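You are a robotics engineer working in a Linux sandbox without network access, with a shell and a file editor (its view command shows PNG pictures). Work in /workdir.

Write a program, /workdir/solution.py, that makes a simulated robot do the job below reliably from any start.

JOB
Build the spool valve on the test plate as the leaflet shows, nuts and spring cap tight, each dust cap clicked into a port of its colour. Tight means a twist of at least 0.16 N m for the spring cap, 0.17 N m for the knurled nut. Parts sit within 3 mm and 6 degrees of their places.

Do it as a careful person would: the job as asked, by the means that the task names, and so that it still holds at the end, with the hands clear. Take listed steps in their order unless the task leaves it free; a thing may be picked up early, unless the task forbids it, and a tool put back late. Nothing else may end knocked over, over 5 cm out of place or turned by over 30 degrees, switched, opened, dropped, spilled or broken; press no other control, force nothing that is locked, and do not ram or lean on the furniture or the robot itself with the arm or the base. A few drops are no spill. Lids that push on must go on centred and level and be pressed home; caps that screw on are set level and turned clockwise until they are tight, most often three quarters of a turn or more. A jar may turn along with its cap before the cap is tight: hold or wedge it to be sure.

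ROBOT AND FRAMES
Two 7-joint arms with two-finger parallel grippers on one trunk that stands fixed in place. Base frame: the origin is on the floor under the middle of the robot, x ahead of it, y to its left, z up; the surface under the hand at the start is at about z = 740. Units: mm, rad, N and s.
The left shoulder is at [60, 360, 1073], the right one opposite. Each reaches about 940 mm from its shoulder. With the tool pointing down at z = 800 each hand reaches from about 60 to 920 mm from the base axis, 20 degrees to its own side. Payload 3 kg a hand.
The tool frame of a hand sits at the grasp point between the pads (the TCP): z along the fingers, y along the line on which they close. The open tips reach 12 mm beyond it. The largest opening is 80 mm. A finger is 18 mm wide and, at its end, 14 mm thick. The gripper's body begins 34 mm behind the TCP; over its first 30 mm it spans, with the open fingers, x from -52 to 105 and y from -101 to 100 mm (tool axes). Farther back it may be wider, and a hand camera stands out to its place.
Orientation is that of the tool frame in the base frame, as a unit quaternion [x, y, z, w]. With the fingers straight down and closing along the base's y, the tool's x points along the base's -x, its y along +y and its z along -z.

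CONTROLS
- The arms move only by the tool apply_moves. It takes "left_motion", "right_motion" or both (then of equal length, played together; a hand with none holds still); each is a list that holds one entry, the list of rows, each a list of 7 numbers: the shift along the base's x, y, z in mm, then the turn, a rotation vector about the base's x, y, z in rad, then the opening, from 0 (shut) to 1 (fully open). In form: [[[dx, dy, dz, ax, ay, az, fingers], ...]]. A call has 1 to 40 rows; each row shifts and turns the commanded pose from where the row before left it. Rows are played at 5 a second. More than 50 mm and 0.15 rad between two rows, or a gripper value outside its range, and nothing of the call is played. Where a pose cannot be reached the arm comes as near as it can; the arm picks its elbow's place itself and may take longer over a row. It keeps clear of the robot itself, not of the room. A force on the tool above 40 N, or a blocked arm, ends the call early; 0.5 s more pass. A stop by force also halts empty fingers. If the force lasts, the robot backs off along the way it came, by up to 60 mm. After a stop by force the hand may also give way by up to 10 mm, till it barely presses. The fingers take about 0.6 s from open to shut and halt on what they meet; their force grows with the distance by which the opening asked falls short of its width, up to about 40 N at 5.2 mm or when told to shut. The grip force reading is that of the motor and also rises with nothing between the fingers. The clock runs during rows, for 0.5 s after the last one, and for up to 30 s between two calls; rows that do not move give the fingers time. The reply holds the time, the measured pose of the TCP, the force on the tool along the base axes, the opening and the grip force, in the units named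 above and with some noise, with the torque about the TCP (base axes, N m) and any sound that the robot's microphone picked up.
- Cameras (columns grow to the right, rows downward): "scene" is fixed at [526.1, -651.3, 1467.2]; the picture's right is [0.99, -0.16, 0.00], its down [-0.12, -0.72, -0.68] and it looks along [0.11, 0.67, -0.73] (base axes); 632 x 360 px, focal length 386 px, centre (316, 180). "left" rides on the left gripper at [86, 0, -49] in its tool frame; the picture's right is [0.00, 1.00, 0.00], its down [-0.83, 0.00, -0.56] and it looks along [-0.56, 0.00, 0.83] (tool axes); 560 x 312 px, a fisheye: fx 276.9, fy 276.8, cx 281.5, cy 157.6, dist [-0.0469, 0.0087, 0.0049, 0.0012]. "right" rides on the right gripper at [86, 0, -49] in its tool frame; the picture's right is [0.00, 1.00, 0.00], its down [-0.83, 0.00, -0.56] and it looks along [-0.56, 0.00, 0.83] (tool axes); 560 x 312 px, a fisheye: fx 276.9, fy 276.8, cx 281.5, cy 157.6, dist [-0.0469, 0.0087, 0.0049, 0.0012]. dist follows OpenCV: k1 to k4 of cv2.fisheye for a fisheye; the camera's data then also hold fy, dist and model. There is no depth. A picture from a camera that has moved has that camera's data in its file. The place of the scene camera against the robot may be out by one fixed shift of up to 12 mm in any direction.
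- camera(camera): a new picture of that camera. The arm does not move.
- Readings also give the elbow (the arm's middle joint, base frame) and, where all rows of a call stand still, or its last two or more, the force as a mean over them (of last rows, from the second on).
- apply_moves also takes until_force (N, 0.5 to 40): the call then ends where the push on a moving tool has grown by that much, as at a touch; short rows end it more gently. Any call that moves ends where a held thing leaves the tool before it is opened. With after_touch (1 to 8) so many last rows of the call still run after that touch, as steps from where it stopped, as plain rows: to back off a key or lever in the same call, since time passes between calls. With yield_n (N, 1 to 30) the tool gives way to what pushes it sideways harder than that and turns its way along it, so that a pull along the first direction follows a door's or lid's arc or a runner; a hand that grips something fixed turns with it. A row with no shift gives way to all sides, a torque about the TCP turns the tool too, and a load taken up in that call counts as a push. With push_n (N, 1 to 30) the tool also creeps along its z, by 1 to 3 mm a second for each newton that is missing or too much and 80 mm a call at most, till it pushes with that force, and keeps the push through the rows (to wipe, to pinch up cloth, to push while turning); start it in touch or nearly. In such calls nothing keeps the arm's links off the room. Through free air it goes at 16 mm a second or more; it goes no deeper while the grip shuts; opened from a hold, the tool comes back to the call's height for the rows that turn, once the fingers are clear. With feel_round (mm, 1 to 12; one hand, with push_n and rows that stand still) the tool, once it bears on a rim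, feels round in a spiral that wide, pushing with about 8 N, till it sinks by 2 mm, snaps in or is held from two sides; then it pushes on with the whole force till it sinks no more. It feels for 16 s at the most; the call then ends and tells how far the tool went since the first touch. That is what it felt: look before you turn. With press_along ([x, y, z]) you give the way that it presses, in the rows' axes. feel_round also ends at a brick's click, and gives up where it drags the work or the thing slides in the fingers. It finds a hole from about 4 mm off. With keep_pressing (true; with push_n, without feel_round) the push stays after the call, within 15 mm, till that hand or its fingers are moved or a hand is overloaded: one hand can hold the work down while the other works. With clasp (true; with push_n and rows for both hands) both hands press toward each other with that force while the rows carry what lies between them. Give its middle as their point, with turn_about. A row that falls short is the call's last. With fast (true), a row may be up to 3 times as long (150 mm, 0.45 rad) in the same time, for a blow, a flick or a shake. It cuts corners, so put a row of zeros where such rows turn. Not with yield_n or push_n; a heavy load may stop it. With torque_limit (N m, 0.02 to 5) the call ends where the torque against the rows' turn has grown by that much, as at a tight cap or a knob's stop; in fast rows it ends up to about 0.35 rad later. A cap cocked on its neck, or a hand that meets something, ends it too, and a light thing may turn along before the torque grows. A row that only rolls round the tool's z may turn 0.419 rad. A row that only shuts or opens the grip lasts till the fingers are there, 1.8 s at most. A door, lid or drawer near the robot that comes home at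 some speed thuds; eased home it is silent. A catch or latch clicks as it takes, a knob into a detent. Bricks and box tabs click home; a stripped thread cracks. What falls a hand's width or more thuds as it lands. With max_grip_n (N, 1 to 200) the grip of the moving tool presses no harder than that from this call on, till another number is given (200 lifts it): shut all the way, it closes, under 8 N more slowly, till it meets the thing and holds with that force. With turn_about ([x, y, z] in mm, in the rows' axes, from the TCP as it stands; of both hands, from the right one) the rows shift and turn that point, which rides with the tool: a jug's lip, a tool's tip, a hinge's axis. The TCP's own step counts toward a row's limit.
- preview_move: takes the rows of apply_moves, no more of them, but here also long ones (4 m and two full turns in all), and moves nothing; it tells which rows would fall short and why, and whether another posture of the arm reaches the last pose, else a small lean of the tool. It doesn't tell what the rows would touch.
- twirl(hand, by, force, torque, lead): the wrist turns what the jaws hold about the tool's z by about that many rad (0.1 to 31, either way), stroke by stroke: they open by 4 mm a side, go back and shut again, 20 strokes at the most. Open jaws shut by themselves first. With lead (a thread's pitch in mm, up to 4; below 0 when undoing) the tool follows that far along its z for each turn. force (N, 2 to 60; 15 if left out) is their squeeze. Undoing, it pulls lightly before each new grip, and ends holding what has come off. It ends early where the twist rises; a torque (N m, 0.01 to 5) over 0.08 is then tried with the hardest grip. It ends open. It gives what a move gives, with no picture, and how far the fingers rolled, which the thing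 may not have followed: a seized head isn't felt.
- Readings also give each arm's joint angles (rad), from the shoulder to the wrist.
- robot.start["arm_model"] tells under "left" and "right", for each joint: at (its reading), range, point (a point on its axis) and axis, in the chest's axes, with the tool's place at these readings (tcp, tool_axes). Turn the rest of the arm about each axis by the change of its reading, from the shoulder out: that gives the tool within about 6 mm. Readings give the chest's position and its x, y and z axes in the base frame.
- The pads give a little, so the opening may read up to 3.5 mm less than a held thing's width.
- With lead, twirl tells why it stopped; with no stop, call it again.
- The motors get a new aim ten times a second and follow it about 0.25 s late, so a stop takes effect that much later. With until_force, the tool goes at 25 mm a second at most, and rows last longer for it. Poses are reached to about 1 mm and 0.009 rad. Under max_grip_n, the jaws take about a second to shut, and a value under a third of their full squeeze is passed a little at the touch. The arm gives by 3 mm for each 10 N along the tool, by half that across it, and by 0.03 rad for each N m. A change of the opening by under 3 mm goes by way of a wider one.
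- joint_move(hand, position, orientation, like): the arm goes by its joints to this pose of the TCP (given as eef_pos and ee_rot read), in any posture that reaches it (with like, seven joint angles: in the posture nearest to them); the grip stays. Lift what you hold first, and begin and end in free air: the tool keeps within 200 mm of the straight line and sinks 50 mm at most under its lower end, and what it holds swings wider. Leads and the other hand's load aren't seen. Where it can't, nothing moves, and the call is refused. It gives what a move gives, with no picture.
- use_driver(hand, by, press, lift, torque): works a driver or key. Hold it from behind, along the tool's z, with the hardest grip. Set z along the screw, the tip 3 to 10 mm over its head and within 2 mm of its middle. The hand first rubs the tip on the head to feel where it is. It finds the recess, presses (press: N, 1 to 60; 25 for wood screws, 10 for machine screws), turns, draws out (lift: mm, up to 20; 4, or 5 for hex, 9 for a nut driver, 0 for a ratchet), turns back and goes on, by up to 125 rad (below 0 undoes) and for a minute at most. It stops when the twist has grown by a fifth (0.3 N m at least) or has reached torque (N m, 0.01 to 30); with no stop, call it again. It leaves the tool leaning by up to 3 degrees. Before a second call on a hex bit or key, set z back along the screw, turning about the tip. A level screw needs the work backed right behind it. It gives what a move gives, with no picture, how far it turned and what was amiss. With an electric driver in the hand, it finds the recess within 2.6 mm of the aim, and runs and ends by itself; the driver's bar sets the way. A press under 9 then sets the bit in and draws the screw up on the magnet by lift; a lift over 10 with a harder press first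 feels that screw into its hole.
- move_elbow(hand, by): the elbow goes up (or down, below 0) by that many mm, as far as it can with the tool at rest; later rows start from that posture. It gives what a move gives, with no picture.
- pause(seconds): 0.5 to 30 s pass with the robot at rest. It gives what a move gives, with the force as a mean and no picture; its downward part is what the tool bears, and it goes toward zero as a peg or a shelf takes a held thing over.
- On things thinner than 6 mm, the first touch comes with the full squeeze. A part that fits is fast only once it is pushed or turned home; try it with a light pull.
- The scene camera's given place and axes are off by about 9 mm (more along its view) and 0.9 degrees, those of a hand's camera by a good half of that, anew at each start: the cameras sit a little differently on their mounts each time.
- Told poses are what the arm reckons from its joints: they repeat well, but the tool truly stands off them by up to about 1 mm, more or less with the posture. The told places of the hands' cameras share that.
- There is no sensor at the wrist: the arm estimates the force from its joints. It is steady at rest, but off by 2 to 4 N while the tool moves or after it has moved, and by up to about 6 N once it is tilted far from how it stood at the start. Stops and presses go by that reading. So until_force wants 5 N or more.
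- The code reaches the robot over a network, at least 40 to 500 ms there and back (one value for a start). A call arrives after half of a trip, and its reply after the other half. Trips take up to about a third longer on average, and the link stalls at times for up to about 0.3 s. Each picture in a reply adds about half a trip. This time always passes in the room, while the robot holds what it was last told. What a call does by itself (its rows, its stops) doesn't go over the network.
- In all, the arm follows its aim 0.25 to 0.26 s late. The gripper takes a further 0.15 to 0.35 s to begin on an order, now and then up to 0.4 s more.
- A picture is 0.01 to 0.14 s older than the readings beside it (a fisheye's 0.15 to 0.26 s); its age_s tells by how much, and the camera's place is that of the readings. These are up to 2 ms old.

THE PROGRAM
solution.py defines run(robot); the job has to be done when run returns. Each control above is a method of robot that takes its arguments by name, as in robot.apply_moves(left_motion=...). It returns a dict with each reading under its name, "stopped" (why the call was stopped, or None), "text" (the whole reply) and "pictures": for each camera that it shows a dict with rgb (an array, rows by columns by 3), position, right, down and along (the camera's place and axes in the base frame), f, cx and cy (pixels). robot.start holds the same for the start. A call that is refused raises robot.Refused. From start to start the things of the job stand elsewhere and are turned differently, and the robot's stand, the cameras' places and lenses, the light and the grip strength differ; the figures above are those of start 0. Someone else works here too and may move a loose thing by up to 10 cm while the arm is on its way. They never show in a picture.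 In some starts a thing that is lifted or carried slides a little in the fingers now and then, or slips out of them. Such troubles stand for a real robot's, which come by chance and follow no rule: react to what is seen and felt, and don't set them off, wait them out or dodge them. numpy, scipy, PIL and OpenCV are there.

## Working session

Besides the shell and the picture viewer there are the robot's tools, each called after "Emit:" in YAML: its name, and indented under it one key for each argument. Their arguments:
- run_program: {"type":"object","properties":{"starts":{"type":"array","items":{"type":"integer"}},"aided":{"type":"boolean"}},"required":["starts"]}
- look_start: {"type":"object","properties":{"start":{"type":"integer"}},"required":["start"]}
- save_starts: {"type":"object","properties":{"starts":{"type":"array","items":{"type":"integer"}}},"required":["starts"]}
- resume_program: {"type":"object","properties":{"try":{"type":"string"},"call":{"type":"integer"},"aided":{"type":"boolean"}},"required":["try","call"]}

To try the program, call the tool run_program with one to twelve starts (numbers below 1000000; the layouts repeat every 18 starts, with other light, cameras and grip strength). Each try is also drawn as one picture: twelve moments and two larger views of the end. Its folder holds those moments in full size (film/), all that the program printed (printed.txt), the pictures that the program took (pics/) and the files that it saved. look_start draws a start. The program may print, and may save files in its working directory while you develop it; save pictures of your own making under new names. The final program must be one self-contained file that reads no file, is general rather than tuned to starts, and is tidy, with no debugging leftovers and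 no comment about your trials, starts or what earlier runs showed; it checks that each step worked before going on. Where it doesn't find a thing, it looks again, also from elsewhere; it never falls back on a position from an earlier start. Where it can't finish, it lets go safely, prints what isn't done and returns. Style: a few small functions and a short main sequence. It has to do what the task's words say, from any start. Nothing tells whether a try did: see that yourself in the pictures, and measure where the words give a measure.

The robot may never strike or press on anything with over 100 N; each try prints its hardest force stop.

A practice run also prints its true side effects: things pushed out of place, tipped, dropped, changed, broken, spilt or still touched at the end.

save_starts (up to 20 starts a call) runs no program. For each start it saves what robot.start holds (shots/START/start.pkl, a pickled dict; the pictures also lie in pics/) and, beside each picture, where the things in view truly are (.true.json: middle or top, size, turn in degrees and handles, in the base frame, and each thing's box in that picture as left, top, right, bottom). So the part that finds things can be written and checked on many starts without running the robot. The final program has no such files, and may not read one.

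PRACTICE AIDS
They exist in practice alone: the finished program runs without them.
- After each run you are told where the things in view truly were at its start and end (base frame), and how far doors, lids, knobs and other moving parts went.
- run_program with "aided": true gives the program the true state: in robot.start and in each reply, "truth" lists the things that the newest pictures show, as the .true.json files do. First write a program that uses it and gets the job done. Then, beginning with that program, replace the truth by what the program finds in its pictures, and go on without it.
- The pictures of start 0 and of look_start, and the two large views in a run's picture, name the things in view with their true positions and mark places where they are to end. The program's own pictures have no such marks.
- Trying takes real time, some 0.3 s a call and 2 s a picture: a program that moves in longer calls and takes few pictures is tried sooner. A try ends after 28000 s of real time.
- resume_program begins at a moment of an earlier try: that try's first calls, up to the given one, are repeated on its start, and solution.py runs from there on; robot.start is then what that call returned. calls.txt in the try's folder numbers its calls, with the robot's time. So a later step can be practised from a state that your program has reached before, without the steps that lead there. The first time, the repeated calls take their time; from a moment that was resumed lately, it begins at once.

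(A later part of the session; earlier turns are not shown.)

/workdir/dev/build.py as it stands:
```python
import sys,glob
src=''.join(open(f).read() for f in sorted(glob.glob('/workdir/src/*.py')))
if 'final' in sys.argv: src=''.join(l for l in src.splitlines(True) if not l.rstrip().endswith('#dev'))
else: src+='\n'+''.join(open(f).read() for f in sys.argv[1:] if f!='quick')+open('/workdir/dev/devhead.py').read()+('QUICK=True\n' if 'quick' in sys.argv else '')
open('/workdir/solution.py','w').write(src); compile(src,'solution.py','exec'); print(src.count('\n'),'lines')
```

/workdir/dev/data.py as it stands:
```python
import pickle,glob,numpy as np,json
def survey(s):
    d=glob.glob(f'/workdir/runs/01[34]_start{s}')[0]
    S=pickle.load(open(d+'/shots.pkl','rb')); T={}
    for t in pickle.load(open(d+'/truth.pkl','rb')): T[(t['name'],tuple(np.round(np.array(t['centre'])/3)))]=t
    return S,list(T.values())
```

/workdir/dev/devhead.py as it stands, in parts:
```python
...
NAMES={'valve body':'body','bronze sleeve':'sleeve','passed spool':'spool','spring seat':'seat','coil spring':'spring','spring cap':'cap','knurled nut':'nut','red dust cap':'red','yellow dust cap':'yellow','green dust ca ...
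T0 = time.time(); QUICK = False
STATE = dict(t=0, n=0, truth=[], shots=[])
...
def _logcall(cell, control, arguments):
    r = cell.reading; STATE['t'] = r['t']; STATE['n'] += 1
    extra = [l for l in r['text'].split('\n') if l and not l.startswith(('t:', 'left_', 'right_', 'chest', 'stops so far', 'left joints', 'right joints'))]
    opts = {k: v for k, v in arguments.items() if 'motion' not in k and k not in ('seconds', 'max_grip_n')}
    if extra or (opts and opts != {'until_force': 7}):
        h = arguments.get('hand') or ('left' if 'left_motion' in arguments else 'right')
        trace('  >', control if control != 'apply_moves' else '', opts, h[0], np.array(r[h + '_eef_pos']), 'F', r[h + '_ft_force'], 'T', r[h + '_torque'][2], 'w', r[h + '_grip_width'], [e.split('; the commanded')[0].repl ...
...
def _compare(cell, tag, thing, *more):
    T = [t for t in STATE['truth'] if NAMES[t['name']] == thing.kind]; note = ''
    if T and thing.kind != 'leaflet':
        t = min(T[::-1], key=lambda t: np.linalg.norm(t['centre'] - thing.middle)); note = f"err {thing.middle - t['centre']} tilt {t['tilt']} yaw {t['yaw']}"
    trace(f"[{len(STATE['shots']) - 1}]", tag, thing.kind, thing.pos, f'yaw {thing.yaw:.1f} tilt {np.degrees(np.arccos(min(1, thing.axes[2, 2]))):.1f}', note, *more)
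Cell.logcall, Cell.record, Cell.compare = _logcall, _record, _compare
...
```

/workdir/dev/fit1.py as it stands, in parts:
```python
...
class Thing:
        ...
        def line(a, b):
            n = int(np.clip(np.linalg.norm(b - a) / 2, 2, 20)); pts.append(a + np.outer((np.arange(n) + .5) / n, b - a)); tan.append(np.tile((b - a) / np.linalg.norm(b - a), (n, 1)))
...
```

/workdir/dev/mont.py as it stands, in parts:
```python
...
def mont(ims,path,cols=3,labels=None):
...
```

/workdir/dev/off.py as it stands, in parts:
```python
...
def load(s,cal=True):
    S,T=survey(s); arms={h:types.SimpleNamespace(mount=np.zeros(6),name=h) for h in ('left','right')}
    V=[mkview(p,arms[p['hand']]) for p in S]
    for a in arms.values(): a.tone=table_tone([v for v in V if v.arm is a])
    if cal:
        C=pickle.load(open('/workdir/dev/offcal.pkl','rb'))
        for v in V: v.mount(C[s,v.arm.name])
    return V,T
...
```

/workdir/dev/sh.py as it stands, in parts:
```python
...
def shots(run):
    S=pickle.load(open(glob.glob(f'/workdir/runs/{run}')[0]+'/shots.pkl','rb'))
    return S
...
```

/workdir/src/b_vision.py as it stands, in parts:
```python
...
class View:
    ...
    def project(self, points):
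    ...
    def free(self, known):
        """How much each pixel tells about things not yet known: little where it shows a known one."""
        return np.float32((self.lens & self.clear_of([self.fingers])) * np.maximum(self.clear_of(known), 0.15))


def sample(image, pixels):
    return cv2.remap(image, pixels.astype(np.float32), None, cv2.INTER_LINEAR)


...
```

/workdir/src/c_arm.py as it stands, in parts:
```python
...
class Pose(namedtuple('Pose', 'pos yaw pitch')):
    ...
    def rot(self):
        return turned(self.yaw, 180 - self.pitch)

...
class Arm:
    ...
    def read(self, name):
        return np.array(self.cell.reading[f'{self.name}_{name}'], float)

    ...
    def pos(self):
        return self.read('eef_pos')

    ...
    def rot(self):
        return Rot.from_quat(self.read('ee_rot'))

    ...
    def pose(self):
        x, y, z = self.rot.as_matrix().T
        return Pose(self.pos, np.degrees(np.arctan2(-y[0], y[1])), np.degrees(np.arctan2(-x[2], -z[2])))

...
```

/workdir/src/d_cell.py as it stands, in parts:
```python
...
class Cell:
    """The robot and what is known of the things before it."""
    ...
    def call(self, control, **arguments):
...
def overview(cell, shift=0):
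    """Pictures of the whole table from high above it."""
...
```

```bash
cd /workdir && python3 - <<'EOF'
s=open('dev/devhead.py').read()
s=s.replace("    extra = [l for","""    print(STATE['n'], control, *[f"{a.name[0]} {a.pos.round()} y{a.pose.yaw:.0f} p{a.pose.pitch:.0f} el {a.read('elbow').round()} q {a.read('joint angles')}" for a in cell.arms], file=JOINTS)
    extra = [l for""").replace("T0 = time","JOINTS = open('joints.txt', 'w', buffering=1)\nT0 = time").replace("np.arccos(min(1, thing.axes[2, 2]))","np.arccos(np.clip(thing.axes[2, 2], -1, 1))")
open('dev/devhead.py','w').write(s)
EOF
cat > dev/x2.py <<'EOF'
def run(robot):
    cell = Cell(robot)
    print([k for k in robot.start if 'left' in k])
    for arm in cell.arms: arm.look = lambda: None
    cell.call('pause', seconds=0.5)
    overview(cell)
EOF
python3 dev/build.py dev/x2.py; python3 -c "
import pickle,glob,numpy as np
np.set_printoptions(precision=2,suppress=True)
s=pickle.load(open(glob.glob('/workdir/shots/*/start.pkl')[0],'rb')); print([k for k in s])
for h in ('left','right'):
  m=s['arm_model'][h]
  print(h,m if not isinstance(m,dict) else {k:v for k,v in m.items()})
" | cut -c1-1500; grep -A14 "STEP body" runs/018_start13/log.txt | cut -c1-200 | tail -14 | head -0; sed -n '/found body \[656/,/STEP nut/p' runs/018_start13/log.txt | cut -c1-200
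```

```text
1287 lines
['stopped', 'text', 't', 'left_eef_pos', 'left_ee_rot', 'left_ft_force', 'left_torque', 'left_grip_width', 'left_finger_force', 'left_joint angles', 'left_elbow', 'right_eef_pos', 'right_ee_rot', 'right_ft_force', 'right_torque', 'right_grip_width', 'right_finger_force', 'right_joint angles', 'right_elbow', 'chest position', 'chest axes', 'pictures', 'arm_model']
left {'at': [0.14224, -0.10332, 0.10734, 2.28167, 0.01396, 0.9629, 0.24173], 'range': [[-2.86234, 2.86234], [-1.72788, 1.72788], [-2.86234, 2.86234], [0.10472, 3.03687], [-2.86234, 2.86234], [-0.57596, 3.12414], [-3.64774, 2.07694]], 'point': [[60.0, 360.0, 0.0], [60.0, 360.0, 0.0], [27.8, 364.6, 314.3], [107.3, 344.3, 322.8], [458.8, 256.6, 171.1], [458.8, 256.6, 171.1], [544.2, 235.6, 64.1]], 'axis': [[0.0, 0.0, -1.0], [0.1418, 0.9899, 0.0], [0.102, -0.0146, -0.9947], [0.2465, 0.9691, 0.011], [-0.7969, 0.1962, 0.5714], [0.2387, 0.9711, -0.0005], [0.0004, 0.0004, 1.0]], 'slides': [False, False, False, False, False, False, False], 'tcp': [544.2, 235.5, -35.9], 'tool_axes': [[-1.0, -0.0007, 0.0004], [-0.0007, 1.0, -0.0004], [-0.0004, -0.0004, -1.0]]}
right {'at': [0.09913, -0.3194, 0.07714, 2.55708, 0.03072, 0.90303, 0.15289], 'range': [[-2.86234, 2.86234], [-1.72788, 1.72788], [-2.86234, 2.86234], [0.10472, 3.03687], [-2.86234, 2.86234], [-0.57596, 3.12414], [-3.64774, 2.07694]], 'point': [[60.0, -360.0, 0.0], [60.0, -360.0, 0.0], [-38.8, -369.8, 300.0], [38.3, -355.8, 325.8], [386.4, -299.4, 152.9], [386.4, -299.4, 152.9], [473.4, -286.0, 45.9]], 'axis': [[0.0, 0.0, 1.0], [-0.099, 0.9951, 0.0], [-0.3125, -0.0311, 0.9494], [-0.1715, 0.9849, -0.0242], [0.7762, 0.12, -0.619], [-0.1528, 0.9883, -0.0001], [0.0003, 0.0, -1.0]], 'slides': [False, False, False, False, False, False, False], 'tcp':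 [473.5, -286.0, -54.1], 'tool_axes': [[-1.0, -0.0004, -0.0003], [-0.0004, 1.0, 0.0], [0.0003, 0.0, -1.0]]}
300s/515/54 #211 [48] found body [656.03 -62.43 817.5 ] yaw -109.7 tilt 180.0 err [ 1.03  4.57 -8.25] tilt 90 yaw -88.0 False
318s/539/54 #220    examined 0 -113 [654.86 -71.46 804.07] 0.16 0.31
318s/539/54 #220    examined 90 -97 [651.98 -61.97 787.32] 0.15 0.26
318s/539/54 #220    examined 90 -89 [648.38 -59.6  787.32] 0.20 0.32
318s/540/54 #220    examined 90 -45 [661.08 -64.32 787.32] 0.19 0.34
318s/540/55 #220    examined 90 1 [656.5  -66.63 787.32] 0.30 0.37
318s/540/55 #220    examined 90 1 [656.46 -66.62 787.32] 0.30 0.37
318s/540/55 #220    examined 90 46 [659.24 -73.79 787.32] 0.19 0.29
318s/540/55 #220    examined 90 53 [659.06 -63.63 787.32] 0.18 0.36
318s/541/55 #220    examined 90 91 [648.25 -58.03 787.32] 0.19 0.34
318s/541/56 #220    examined 90 134 [663.33 -59.63 787.32] 0.19 0.30
318s/541/56 #220    examined 90 -178 [654.74 -66.5  787.32] 0.47 0.71
318s/541/56 #220    examined 90 -178 [654.74 -66.51 787.32] 0.47 0.71
318s/541/56 #220    examined 90 -178 [654.73 -66.52 787.32] 0.47 0.71
318s/542/56 #220    examined 180 -140 [656.87 -66.43 804.07] 0.18 0.25
318s/544/59 #220 STEP body [693.47 -65.34 787.32] up False left y-178 p-50 > y0 p40 at [752.02 -79.2  765.32] cost 6.5
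337s/563/59 #225    sighting body [1.04 0.33 0.  ] edges 0.49 colour 0.47
337s/563/59 #225 [52] above body [694.52 -65.01 787.79] yaw -178.2 tilt 90.0 err [0.78 0.78 0.79] tilt 90 yaw -88.0
345s/573/60 #233 [53] close body [694.16 -65.11 787.67] yaw -178.2 tilt 90.0 err [0.43 0.71 0.67] tilt 90 yaw -88.0
349s/578/60 #237 shut [33.92 -0.11 43.6 ] 43.9 38.9
359s/595/60 #242 [54] hold body [751.33 -78.21 819.7 ] yaw 0.2 tilt 0.3 err [0.48 0.95 1.45] tilt 1 yaw 90.0 slide -0.00 held [33.92  1.26 43.6 ] edges 0.38 colour 0.80
359s/595/60 #242 mark plate [-0.89 -0.41  0.  ] 0.02 0.55
365s/603/60 #245   >  {'until_force': 8} l [749.9 -80.1 821.2] F [0.7, 2.1, -1.8] T -0.05 w 43.90 ['stopped in row 16 (left hand): FORCE']
365s/603/60 #245 foot 0.54
370s/611/60 #251    sighting body [0.   0.   0.23] edges 0.47 colour 0.74
370s/611/60 #251 [55] placed body [752.02 -79.2  765.32] yaw 0.1 tilt 0.0 err [0.02 0.8  0.07] tilt 0 yaw 90.0
370s/611/60 #251 STEP nut [490.06 -90.13 740.  ] up True right y75 p0 > y-70 p0 at [ 752.11 -137.2   775.32] cost 3.9
```

Emit:
resume_program:
  try: "018_start5"
  call: 108

```text
start 5: the program ran to its end; ended at 196 s after 9 calls; force stops 0; side effects: none; picture: runs/019_start5/film.png
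truly, at the start (base frame, mm): valve body middle [475.0, 217.0, 779.0], turned 143.0 degrees; bronze sleeve middle [765.0, 59.0, 784.0], turned -172.0 degrees; passed spool middle [653.0, 240.0, 790.0], turned -79.0 degrees; spring seat middle [772.0, 120.0, 750.0], turned 30.0 degrees; coil spring middle [848.0, 58.0, 753.0], turned 158.0 degrees; spring cap middle [811.0, -9.0, 775.0], turned 148.0 degrees; knurled nut middle [860.0, -151.0, 748.0], turned 170.0 degrees; knurled nut middle [502.0, -314.0, 748.0], turned 119.0 degrees; red dust cap middle [799.0, -290.0, 751.0], turned 113.0 degrees; yellow dust cap middle [740.0, -193.0, 751.0], turned -106.0 degrees; yellow dust cap middle [530.0, -402.0, 751.0], turned -33.0 degrees; green dust cap middle [658.0, -446.0, 751.0], turned 148.0 degrees; plug holder middle [611.0, -305.0, 750.0], turned -90.0 degrees
truly, at the end (base frame, mm): valve body middle [475.0, 217.0, 779.0], turned 143.0 degrees; bronze sleeve middle [765.0, 59.0, 784.0], turned -172.0 degrees; passed spool middle [653.0, 240.0, 790.0], turned -79.0 degrees; spring seat middle [772.0, 120.0, 750.0], turned 30.0 degrees; coil spring middle [848.0, 58.0, 753.0], turned 158.0 degrees; spring cap middle [789.0, -106.0, 775.0], turned 133.0 degrees; knurled nut middle [489.0, -31.0, 748.0], turned -131.0 degrees; knurled nut middle [502.0, -314.0, 748.0], turned 119.0 degrees; red dust cap middle [799.0, -290.0, 751.0], turned 113.0 degrees; yellow dust cap middle [740.0, -193.0, 751.0], turned -106.0 degrees; yellow dust cap middle [530.0, -402.0, 751.0], turned -33.0 degrees; green dust cap middle [658.0, -446.0, 751.0], turned 148.0 degrees; plug holder middle [611.0, -305.0, 750.0], turned -90.0 degrees
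['left_eef_pos', 'left_ee_rot', 'left_ft_force', 'left_torque', 'left_grip_width', 'left_finger_force', 'left_joint angles', 'left_elbow']
```

```bash
cd /workdir && cat runs/019_start5/joints.txt runs/019_start5/log.txt | cut -c1-250; sed -n '104,112p' runs/018_start5/calls.txt
```

```text
1 pause l [ 400.  430. 1060.] y-0 p-0 el [ -11.  198. 1347.] q [-0.88 -0.76  0.62  2.67  0.45  1.18 -0.59] r [ 401. -428. 1060.] y0 p-0 el [ -31. -249. 1366.] q [-0.64 -0.68  0.42  2.68  0.28  1.11 -0.44]
2 apply_moves l [ 400.  430. 1060.] y-0 p-0 el [ -11.  198. 1347.] q [-0.88 -0.76  0.62  2.67  0.45  1.18 -0.59] r [ 401. -428. 1060.] y0 p-0 el [ -31. -249. 1366.] q [-0.64 -0.68  0.42  2.68  0.28  1.11 -0.44]
3 apply_moves l [ 400.  430. 1060.] y-0 p-0 el [ -11.  198. 1347.] q [-0.88 -0.76  0.62  2.67  0.45  1.18 -0.59] r [ 401. -428. 1060.] y0 p-0 el [ -31. -249. 1366.] q [-0.64 -0.68  0.42  2.68  0.28  1.11 -0.44]
4 apply_moves l [450. 340. 990.] y0 p-10 el [  56.  239. 1376.] q [-0.94 -0.47  0.97  2.54  0.42  1.11 -0.29] r [ 450. -110.  990.] y0 p-10 el [  90. -290. 1391.] q [-0.61 -0.16  1.13  2.34  0.27  1.04  0.35]
5 apply_moves l [690. 340. 990.] y-15 p-8 el [ 270.  457. 1304.] q [-0.72  0.61  0.94  1.67 -0.52  1.28  0.09] r [ 689. -111.  990.] y-0 p-8 el [ 317. -361. 1275.] q [-0.24  0.71  0.82  1.46 -0.45  1.32  0.63]
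6 apply_moves l [690. 111. 989.] y-0 p-8 el [ 320.  368. 1270.] q [-0.28  0.74  0.88  1.45 -0.5   1.33  0.64] r [ 690. -370.  991.] y15 p-8 el [ 261. -456. 1312.] q [-0.73  0.56  0.87  1.69 -0.47  1.25  0.02]
7 apply_moves l [450. 108. 990.] y-0 p-10 el [  77.  263. 1384.] q [-0.8  -0.25  1.31  2.33  0.37  1.07  0.28] r [ 451. -370.  990.] y-0 p-10 el [  63. -253. 1381.] q [-0.95 -0.43  0.91  2.55  0.36  1.08 -0.32]
8 apply_moves l [734. 328. 991.] y-75 p-5 el [ 293.  466. 1276.] q [-0.7   0.74  1.02  1.57 -0.73  1.27 -0.85] r [ 735. -360.  990.] y75 p-5 el [ 285. -464. 1285.] q [-0.7   0.69  0.94  1.58 -0.67  1.23 -0.93]
9 apply_moves l [ 401.  432. 1059.] y-0 p0 el [  14.  155. 1323.] q [-1.07 -0.87  0.77  2.65  0.6   1.25 -0.72] r [ 400. -430. 1061.] y0 p0 el [   4. -166. 1329.] q [-1.02 -0.84  0.73  2.66  0.56  1.23 -0.69]
196s/147/1 #9 end 93 MB
104 169.4 s pause
105 169.5 s camera
106 173.9 s apply_moves
107 174.6 s apply_moves
108 175.4 s apply_moves
109 177.4 s apply_moves
110 178.4 s pause
111 178.5 s camera
112 179.6 s pause
```

View /workdir/runs/018_start5/film.png

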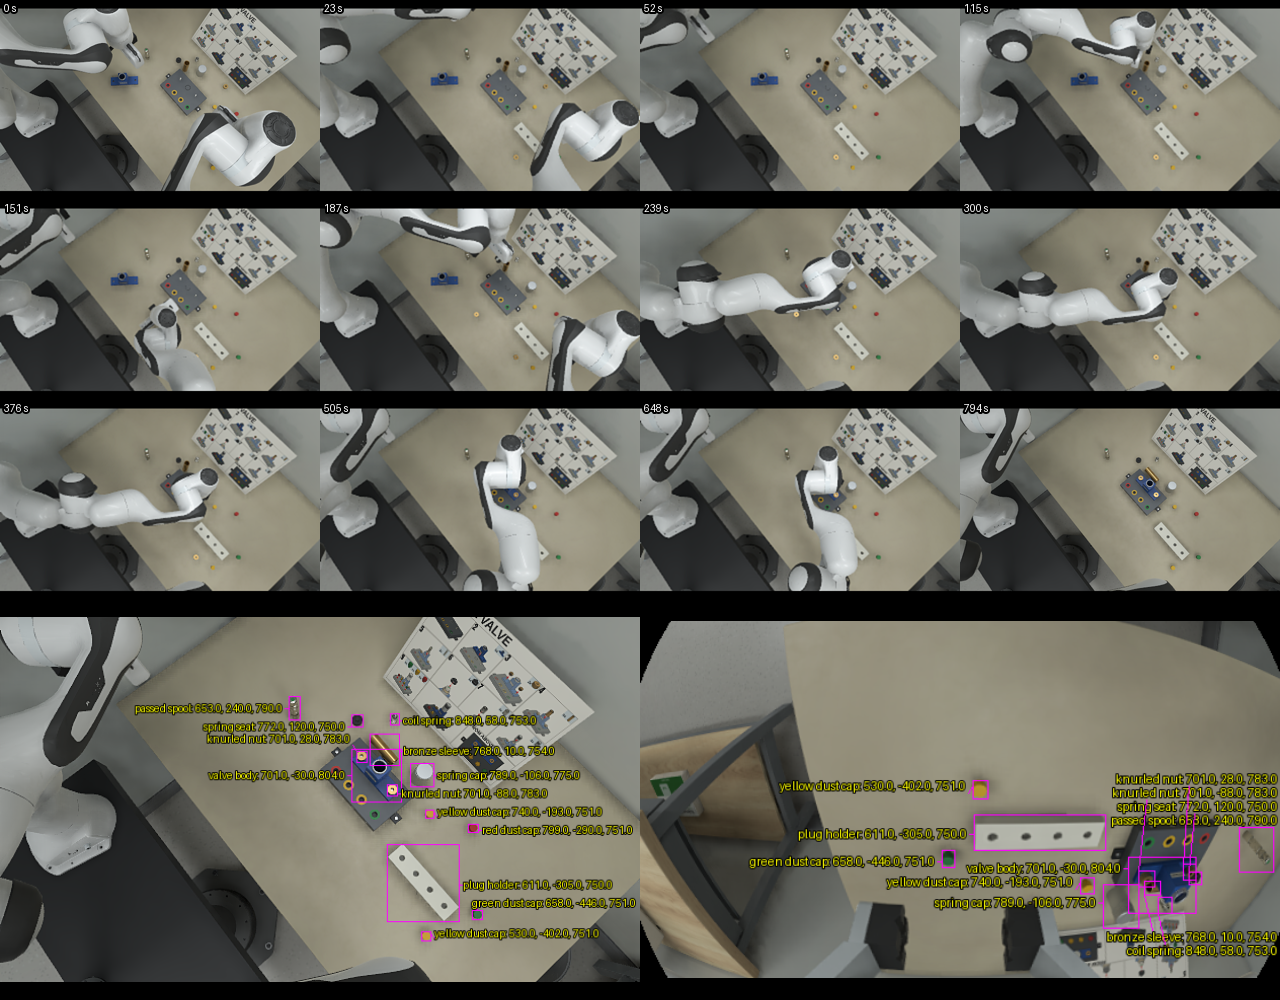

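```bash
cd /workdir && cat > dev/x2.py <<'EOF'
def run(robot):
    cell = Cell(robot)
    for arm in cell.arms: arm.look = lambda: None
    for k in range(2):
        for arm in cell.arms:
            t = cell.reading['t']; r = cell.call('move_elbow', hand=arm.name, by=100); print(r['t'] - t, r['text'][-200:])
        overview(cell)
    for arm in cell.arms:
        t = cell.reading['t']; r = cell.call('joint_move', hand=arm.name, position=arm.home.pos.tolist(), orientation=arm.home.rot.as_quat().tolist(), like=[-0.2, -0.45, 0, 2.65, 0, 1.0, -0.2]); print(r['t'] - t, r['text'][-200:])
    overview(cell)
EOF
python3 dev/build.py dev/x2.py; cat > dev/tr.py <<'EOF'
import sys,pickle,glob
S=pickle.load(open(glob.glob(f'/workdir/runs/{sys.argv[1]}')[0]+'/shots.pkl','rb')); last={}
for i,p in enumerate(S):
    for t in p['truth']:
        if sys.argv[2] in t['name']:
            k=(tuple(t['centre']),t['tilt'])
            if max(abs(a-b) for a,b in zip(k[0],last.get('k',((0,0,0),))[0]))>2: print(i,round(p['t']),t['name'],t['centre'],t['tilt'],t['yaw'],'(last seen before at',last.get('t'),')'); last['k']=k
            last['t']=round(p['t'])
EOF
python3 dev/tr.py 018_start5 sleeve; python3 dev/tr.py 018_start5 'spring cap'; grep "STEP\|placed" runs/018_start5/log.txt | cut -c1-160
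```

```text
1291 lines
0 4 bronze sleeve [765.0, 59.0, 784.0] 0 -172.0 (last seen before at None )
52 714 bronze sleeve [768.0, 10.0, 754.0] 90 178.0 (last seen before at 506 )
0 4 spring cap [811.0, -9.0, 775.0] 0 148.0 (last seen before at None )
26 167 spring cap [789.0, -106.0, 775.0] 0 133.0 (last seen before at 149 )
207s/387/46 #139 STEP body [474.35 216.9  740.  ] up True left y-38 p0 > y-90 p0 at [701.54 -30.   764.88] cost 1.5
248s/443/47 #170 [44] placed body [701.54 -30.   764.88] yaw 0.1 tilt 0.0 err [ 0.54 -0.   -0.37] tilt 0 yaw 90.0
248s/443/47 #170 STEP nut [490.35 -30.04 740.  ] up True left y-90 p0 > y-80 p0 at [701.62 -88.   774.88] cost 2.2
483s/772/48 #251 [48] placed nut [701.62 -88.   774.88] yaw 0.1 tilt 0.0 err [ 0.62 -0.   -0.12] tilt 0 yaw -140.0
483s/772/48 #251 STEP nut [ 503.   -314.74  740.  ] up True right y52 p0 > y100 p0 at [701.47  28.   774.88] cost 3.6
714s/1110/49 #323 [52] placed nut [701.47  28.   774.88] yaw 0.1 tilt 0.0 err [ 0.47 -0.   -0.12] tilt 0 yaw 158.0
714s/1110/49 #323 STEP sleeve [764.96  59.46 740.  ] up True left y-68 p0 > y-75 p0 at [701.54 -30.   764.88] cost 3.4
```

Emit:
resume_program:
  try: "018_start5"
  call: 108

```text
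start 5: the program ran to its end; ended at 237 s after 30 calls; force stops 0; side effects: none; picture: runs/020_start5/film.png
truly, at the start (base frame, mm): valve body middle [475.0, 217.0, 779.0], turned 143.0 degrees; bronze sleeve middle [765.0, 59.0, 784.0], turned -172.0 degrees; passed spool middle [653.0, 240.0, 790.0], turned -79.0 degrees; spring seat middle [772.0, 120.0, 750.0], turned 30.0 degrees; coil spring middle [848.0, 58.0, 753.0], turned 158.0 degrees; spring cap middle [811.0, -9.0, 775.0], turned 148.0 degrees; knurled nut middle [860.0, -151.0, 748.0], turned 170.0 degrees; knurled nut middle [502.0, -314.0, 748.0], turned 119.0 degrees; red dust cap middle [799.0, -290.0, 751.0], turned 113.0 degrees; yellow dust cap middle [740.0, -193.0, 751.0], turned -106.0 degrees; yellow dust cap middle [530.0, -402.0, 751.0], turned -33.0 degrees; green dust cap middle [658.0, -446.0, 751.0], turned 148.0 degrees; plug holder middle [611.0, -305.0, 750.0], turned -90.0 degrees
truly, at the end (base frame, mm): valve body middle [475.0, 217.0, 779.0], turned 143.0 degrees; bronze sleeve middle [765.0, 59.0, 784.0], turned -172.0 degrees; passed spool middle [653.0, 240.0, 790.0], turned -79.0 degrees; spring seat middle [772.0, 120.0, 750.0], turned 30.0 degrees; coil spring middle [848.0, 58.0, 753.0], turned 158.0 degrees; spring cap middle [789.0, -106.0, 775.0], turned 133.0 degrees; knurled nut middle [489.0, -31.0, 748.0], turned -131.0 degrees; knurled nut middle [502.0, -314.0, 748.0], turned 119.0 degrees; red dust cap middle [799.0, -290.0, 751.0], turned 113.0 degrees; yellow dust cap middle [740.0, -193.0, 751.0], turned -106.0 degrees; yellow dust cap middle [530.0, -402.0, 751.0], turned -33.0 degrees; green dust cap middle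 [658.0, -446.0, 751.0], turned 148.0 degrees; plug holder middle [611.0, -305.0, 750.0], turned -90.0 degrees
1.299999999999983 gles: [-0.644, -0.677, 0.419, 2.681, 0.284, 1.11, -0.44]
right_elbow: [-31.0, -249.8, 1367.0]
chest position: [-0.1, 0.2, 1073.1]
chest axes: [[1.0, 0.0, 0.0], [0.0, 1.0, -0.0001], [0.0, 0.0001, 1.0]]
1.0 bow: [-37.9, -269.9, 1371.1]
right hand out of reach, approached as far as the arm can: row 1
chest position: [-0.1, 0.0, 1073.1]
chest axes: [[1.0, 0.0, 0.0], [0.0, 1.0, 0.0001], [0.0, -0.0001, 1.0]]
1.0 les: [-0.862, -0.75, 0.609, 2.672, 0.443, 1.161, -0.576]
right_elbow: [-11.9, -203.0, 1349.8]
chest position: [-0.1, 0.2, 1073.1]
chest axes: [[1.0, 0.0, 0.0], [0.0, 1.0, -0.0001], [0.0, 0.0001, 1.0]]
1.3999999999999773 ow: [-44.0, -291.1, 1374.9]
right hand out of reach, approached as far as the arm can: row 1
chest position: [-0.1, -0.1, 1073.1]
chest axes: [[1.0, 0.0, 0.0], [0.0, 1.0, 0.0001], [0.0, -0.0001, 1.0]]
1.5999999999999943 es: [-0.719, -0.698, 0.48, 2.679, 0.333, 1.122, -0.485]
right_elbow: [-25.8, -234.0, 1362.0]
chest position: [-0.1, -0.0, 1073.1]
chest axes: [[1.0, 0.0, 0.0], [0.0, 1.0, 0.0001], [0.0, -0.0001, 1.0]]
2.4000000000000057 s: [-0.201, -0.623, -0.003, 2.691, -0.003, 1.077, -0.197]
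right_elbow: [-55.1, -336.9, 1377.9]
chest position: [0.0, 0.1, 1073.1]
chest axes: [[1.0, 0.0, -0.0001], [0.0, 1.0, 0.0], [0.0001, 0.0, 1.0]]
```

```bash
cd /workdir && cat runs/020_start5/joints.txt | sed 's/\. / /g; s/  */ /g' | cut -c1-190 | sed -n '1,2p;9,11p;17,30p'
```

```text
1 move_elbow l [ 400 430 1060.] y-0 p-0 el [ -41 277 1372.] q [-0.51 -0.65 0.29 2.69 0.19 1.09 -0.37] r [ 401 -428 1060.] y0 p-0 el [ -31 -250 1367.] q [-0.64 -0.68 0.42 2.68 0.28 1.11 -0.44
2 move_elbow l [ 400 430 1060.] y-0 p-0 el [ -40 277 1372.] q [-0.51 -0.65 0.29 2.69 0.2 1.09 -0.37] r [ 401 -429 1060.] y-0 p0 el [ -38 -270 1371.] q [-0.54 -0.65 0.33 2.69 0.22 1.09 -0.38]
9 apply_moves l [733 330 991.] y-75 p-5 el [ 281 404 1309.] q [-0.39 0.53 0.55 1.6 -0.39 1.13 -1.02] r [ 734 -361 991.] y75 p-5 el [ 282 -442 1298.] q [-0.6 0.61 0.78 1.59 -0.54 1.18 -0.99]
10 apply_moves l [ 402 431 1060.] y-0 p0 el [ -31 256 1369.] q [-0.62 -0.67 0.39 2.68 0.27 1.1 -0.44] r [ 401 -429 1059.] y-0 p0 el [ -12 -203 1350.] q [-0.86 -0.75 0.61 2.67 0.44 1.16 -0.58
11 move_elbow l [ 402 431 1060.] y-0 p0 el [ -41 285 1375.] q [-0.47 -0.64 0.25 2.69 0.17 1.08 -0.35] r [ 401 -429 1059.] y-0 p0 el [ -12 -203 1350.] q [-0.86 -0.75 0.61 2.67 0.44 1.16 -0.58
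17 apply_moves l [690 111 990.] y0 p-8 el [ 300 327 1292.] q [-0.03 0.6 0.51 1.47 -0.23 1.26 0.5 ] r [ 690 -369 991.] y15 p-8 el [ 260 -418 1325.] q [-0.5 0.46 0.58 1.7 -0.29 1.2 -0.09]
18 apply_moves l [450 109 990.] y-0 p-10 el [ 106 315 1393.] q [-0.09 -0.08 0.63 2.34 0.16 1.03 0.44] r [ 450 -371 989.] y-0 p-10 el [ 59 -304 1395.] q [-0.62 -0.32 0.58 2.55 0.19 1.04 -0.18
19 apply_moves l [735 330 990.] y-75 p-5 el [ 284 399 1308.] q [-0.35 0.54 0.51 1.59 -0.37 1.14 -1.05] r [ 735 -359 991.] y75 p-5 el [ 281 -424 1304.] q [-0.49 0.56 0.64 1.59 -0.45 1.15 -1.0
20 apply_moves l [ 399 430 1060.] y1 p0 el [ -38 263 1369.] q [-0.57 -0.67 0.35 2.69 0.24 1.1 -0.39] r [ 400 -430 1060.] y-0 p0 el [ -27 -234 1362.] q [-0.72 -0.7 0.48 2.68 0.34 1.12 -0.49]
21 joint_move l [ 401 430 1060.] y0 p0 el [ -55 335 1378.] q [-0.21 -0.62 0.01 2.69 0 1.07 -0.2 ] r [ 401 -430 1060.] y-0 p0 el [ -26 -234 1362.] q [-0.72 -0.7 0.48 2.68 0.33 1.12 -0.48]
22 joint_move l [ 401 430 1060.] y0 p0 el [ -55 335 1378.] q [-0.21 -0.62 0.01 2.69 0 1.07 -0.2 ] r [ 400 -430 1060.] y-0 p-0 el [ -55 -337 1378.] q [-0.2 -0.62 -0 2.69 -0 1.08 -0.2 ]
23 apply_moves l [ 401 430 1060.] y0 p-0 el [ -54 336 1378.] q [-0.21 -0.62 0.01 2.69 0.01 1.07 -0.21] r [ 400 -430 1060.] y-0 p-0 el [ -55 -337 1378.] q [-0.2 -0.62 -0 2.69 -0 1.08 -0.2 ]
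24 apply_moves l [ 401 430 1060.] y0 p-0 el [ -54 336 1378.] q [-0.21 -0.62 0.01 2.69 0.01 1.07 -0.21] r [ 400 -430 1060.] y-0 p-0 el [ -55 -337 1378.] q [-0.2 -0.62 -0 2.69 -0 1.08 -0.2 ]
25 apply_moves l [449 341 991.] y-0 p-10 el [ 54 346 1399.] q [-0.12 -0.28 0.17 2.56 0.05 1.03 0 ] r [ 451 -110 990.] y0 p-10 el [ 108 -320 1394.] q [ 0.08 -0.07 0.45 2.34 0.14 1.02 0.45]
26 apply_moves l [690 340 990.] y-15 p-8 el [ 260 367 1331.] q [-0.1 0.41 0.16 1.71 -0.1 1.18 -0.16] r [ 689 -110 990.] y-0 p-8 el [ 293 -308 1296.] q [ 0.11 0.57 0.34 1.47 -0.14 1.26 0.46]
27 apply_moves l [690 111 990.] y-0 p-8 el [ 288 298 1299.] q [ 0.19 0.56 0.22 1.48 -0.07 1.25 0.41] r [ 690 -369 990.] y15 p-8 el [ 259 -384 1331.] q [-0.22 0.41 0.25 1.71 -0.14 1.17 -0.19]
28 apply_moves l [451 108 989.] y0 p-10 el [ 111 322 1393.] q [ 0.23 -0.06 0.31 2.34 0.13 1.02 0.46] r [ 450 -371 991.] y-0 p-10 el [ 57 -336 1399.] q [-0.3 -0.28 0.27 2.55 0.08 1.03 -0.09]
29 apply_moves l [734 330 991.] y-75 p-5 el [ 278 363 1317.] q [-0.08 0.48 0.17 1.61 -0.18 1.09 -1.15] r [ 734 -360 990.] y75 p-5 el [ 277 -388 1316.] q [-0.25 0.48 0.32 1.62 -0.26 1.09 -1.1
30 apply_moves l [ 402 430 1060.] y0 p-0 el [ -51 327 1379.] q [-0.26 -0.62 0.05 2.69 0.03 1.07 -0.23] r [ 401 -431 1059.] y0 p0 el [ -43 -293 1376.] q [-0.43 -0.63 0.21 2.69 0.15 1.08 -0.33
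```

```bash
cd /workdir && cat > dev/or1.py <<'EOF'
exec(open('/workdir/dev/off.py').read())
ims=[];L=[]
for s in map(int,sys.argv[1:]):
    V,T=load(s); xs=np.arange(1250,150,-2.5); ys=np.arange(800,-800,-2.5)
    G=np.float32(np.dstack([*np.meshgrid(xs,ys,indexing='ij'),np.full((len(xs),len(ys)),740)])); st=[]
    for v in V:
        p=v.project(G); im=np.float32(sample(v.picture['rgb'],p)); im[(sample(v.free([]),p)<.9)|(((G-v.eye)@v.axes)[...,2]<0)]=np.nan; st.append(im)
    im=np.nan_to_num(np.nanmedian(st,0)).astype(np.uint8)
    for y in (-600,-500,0,500,600): cv2.line(im,(int((800-y)/2.5),0),(int((800-y)/2.5),440),(255,0,0),1)
    for x in (300,900,1000,1100): cv2.line(im,(0,int((1250-x)/2.5)),(640,int((1250-x)/2.5)),(255,0,0),1)
    ims.append(im); L.append(str(s))
mont(ims,'/workdir/dev/sh.png',3,L)
EOF
OMP_NUM_THREADS=1 python3 dev/or1.py 0 5 6 8 13 7 2>/dev/null
```

```text
(no output)
```

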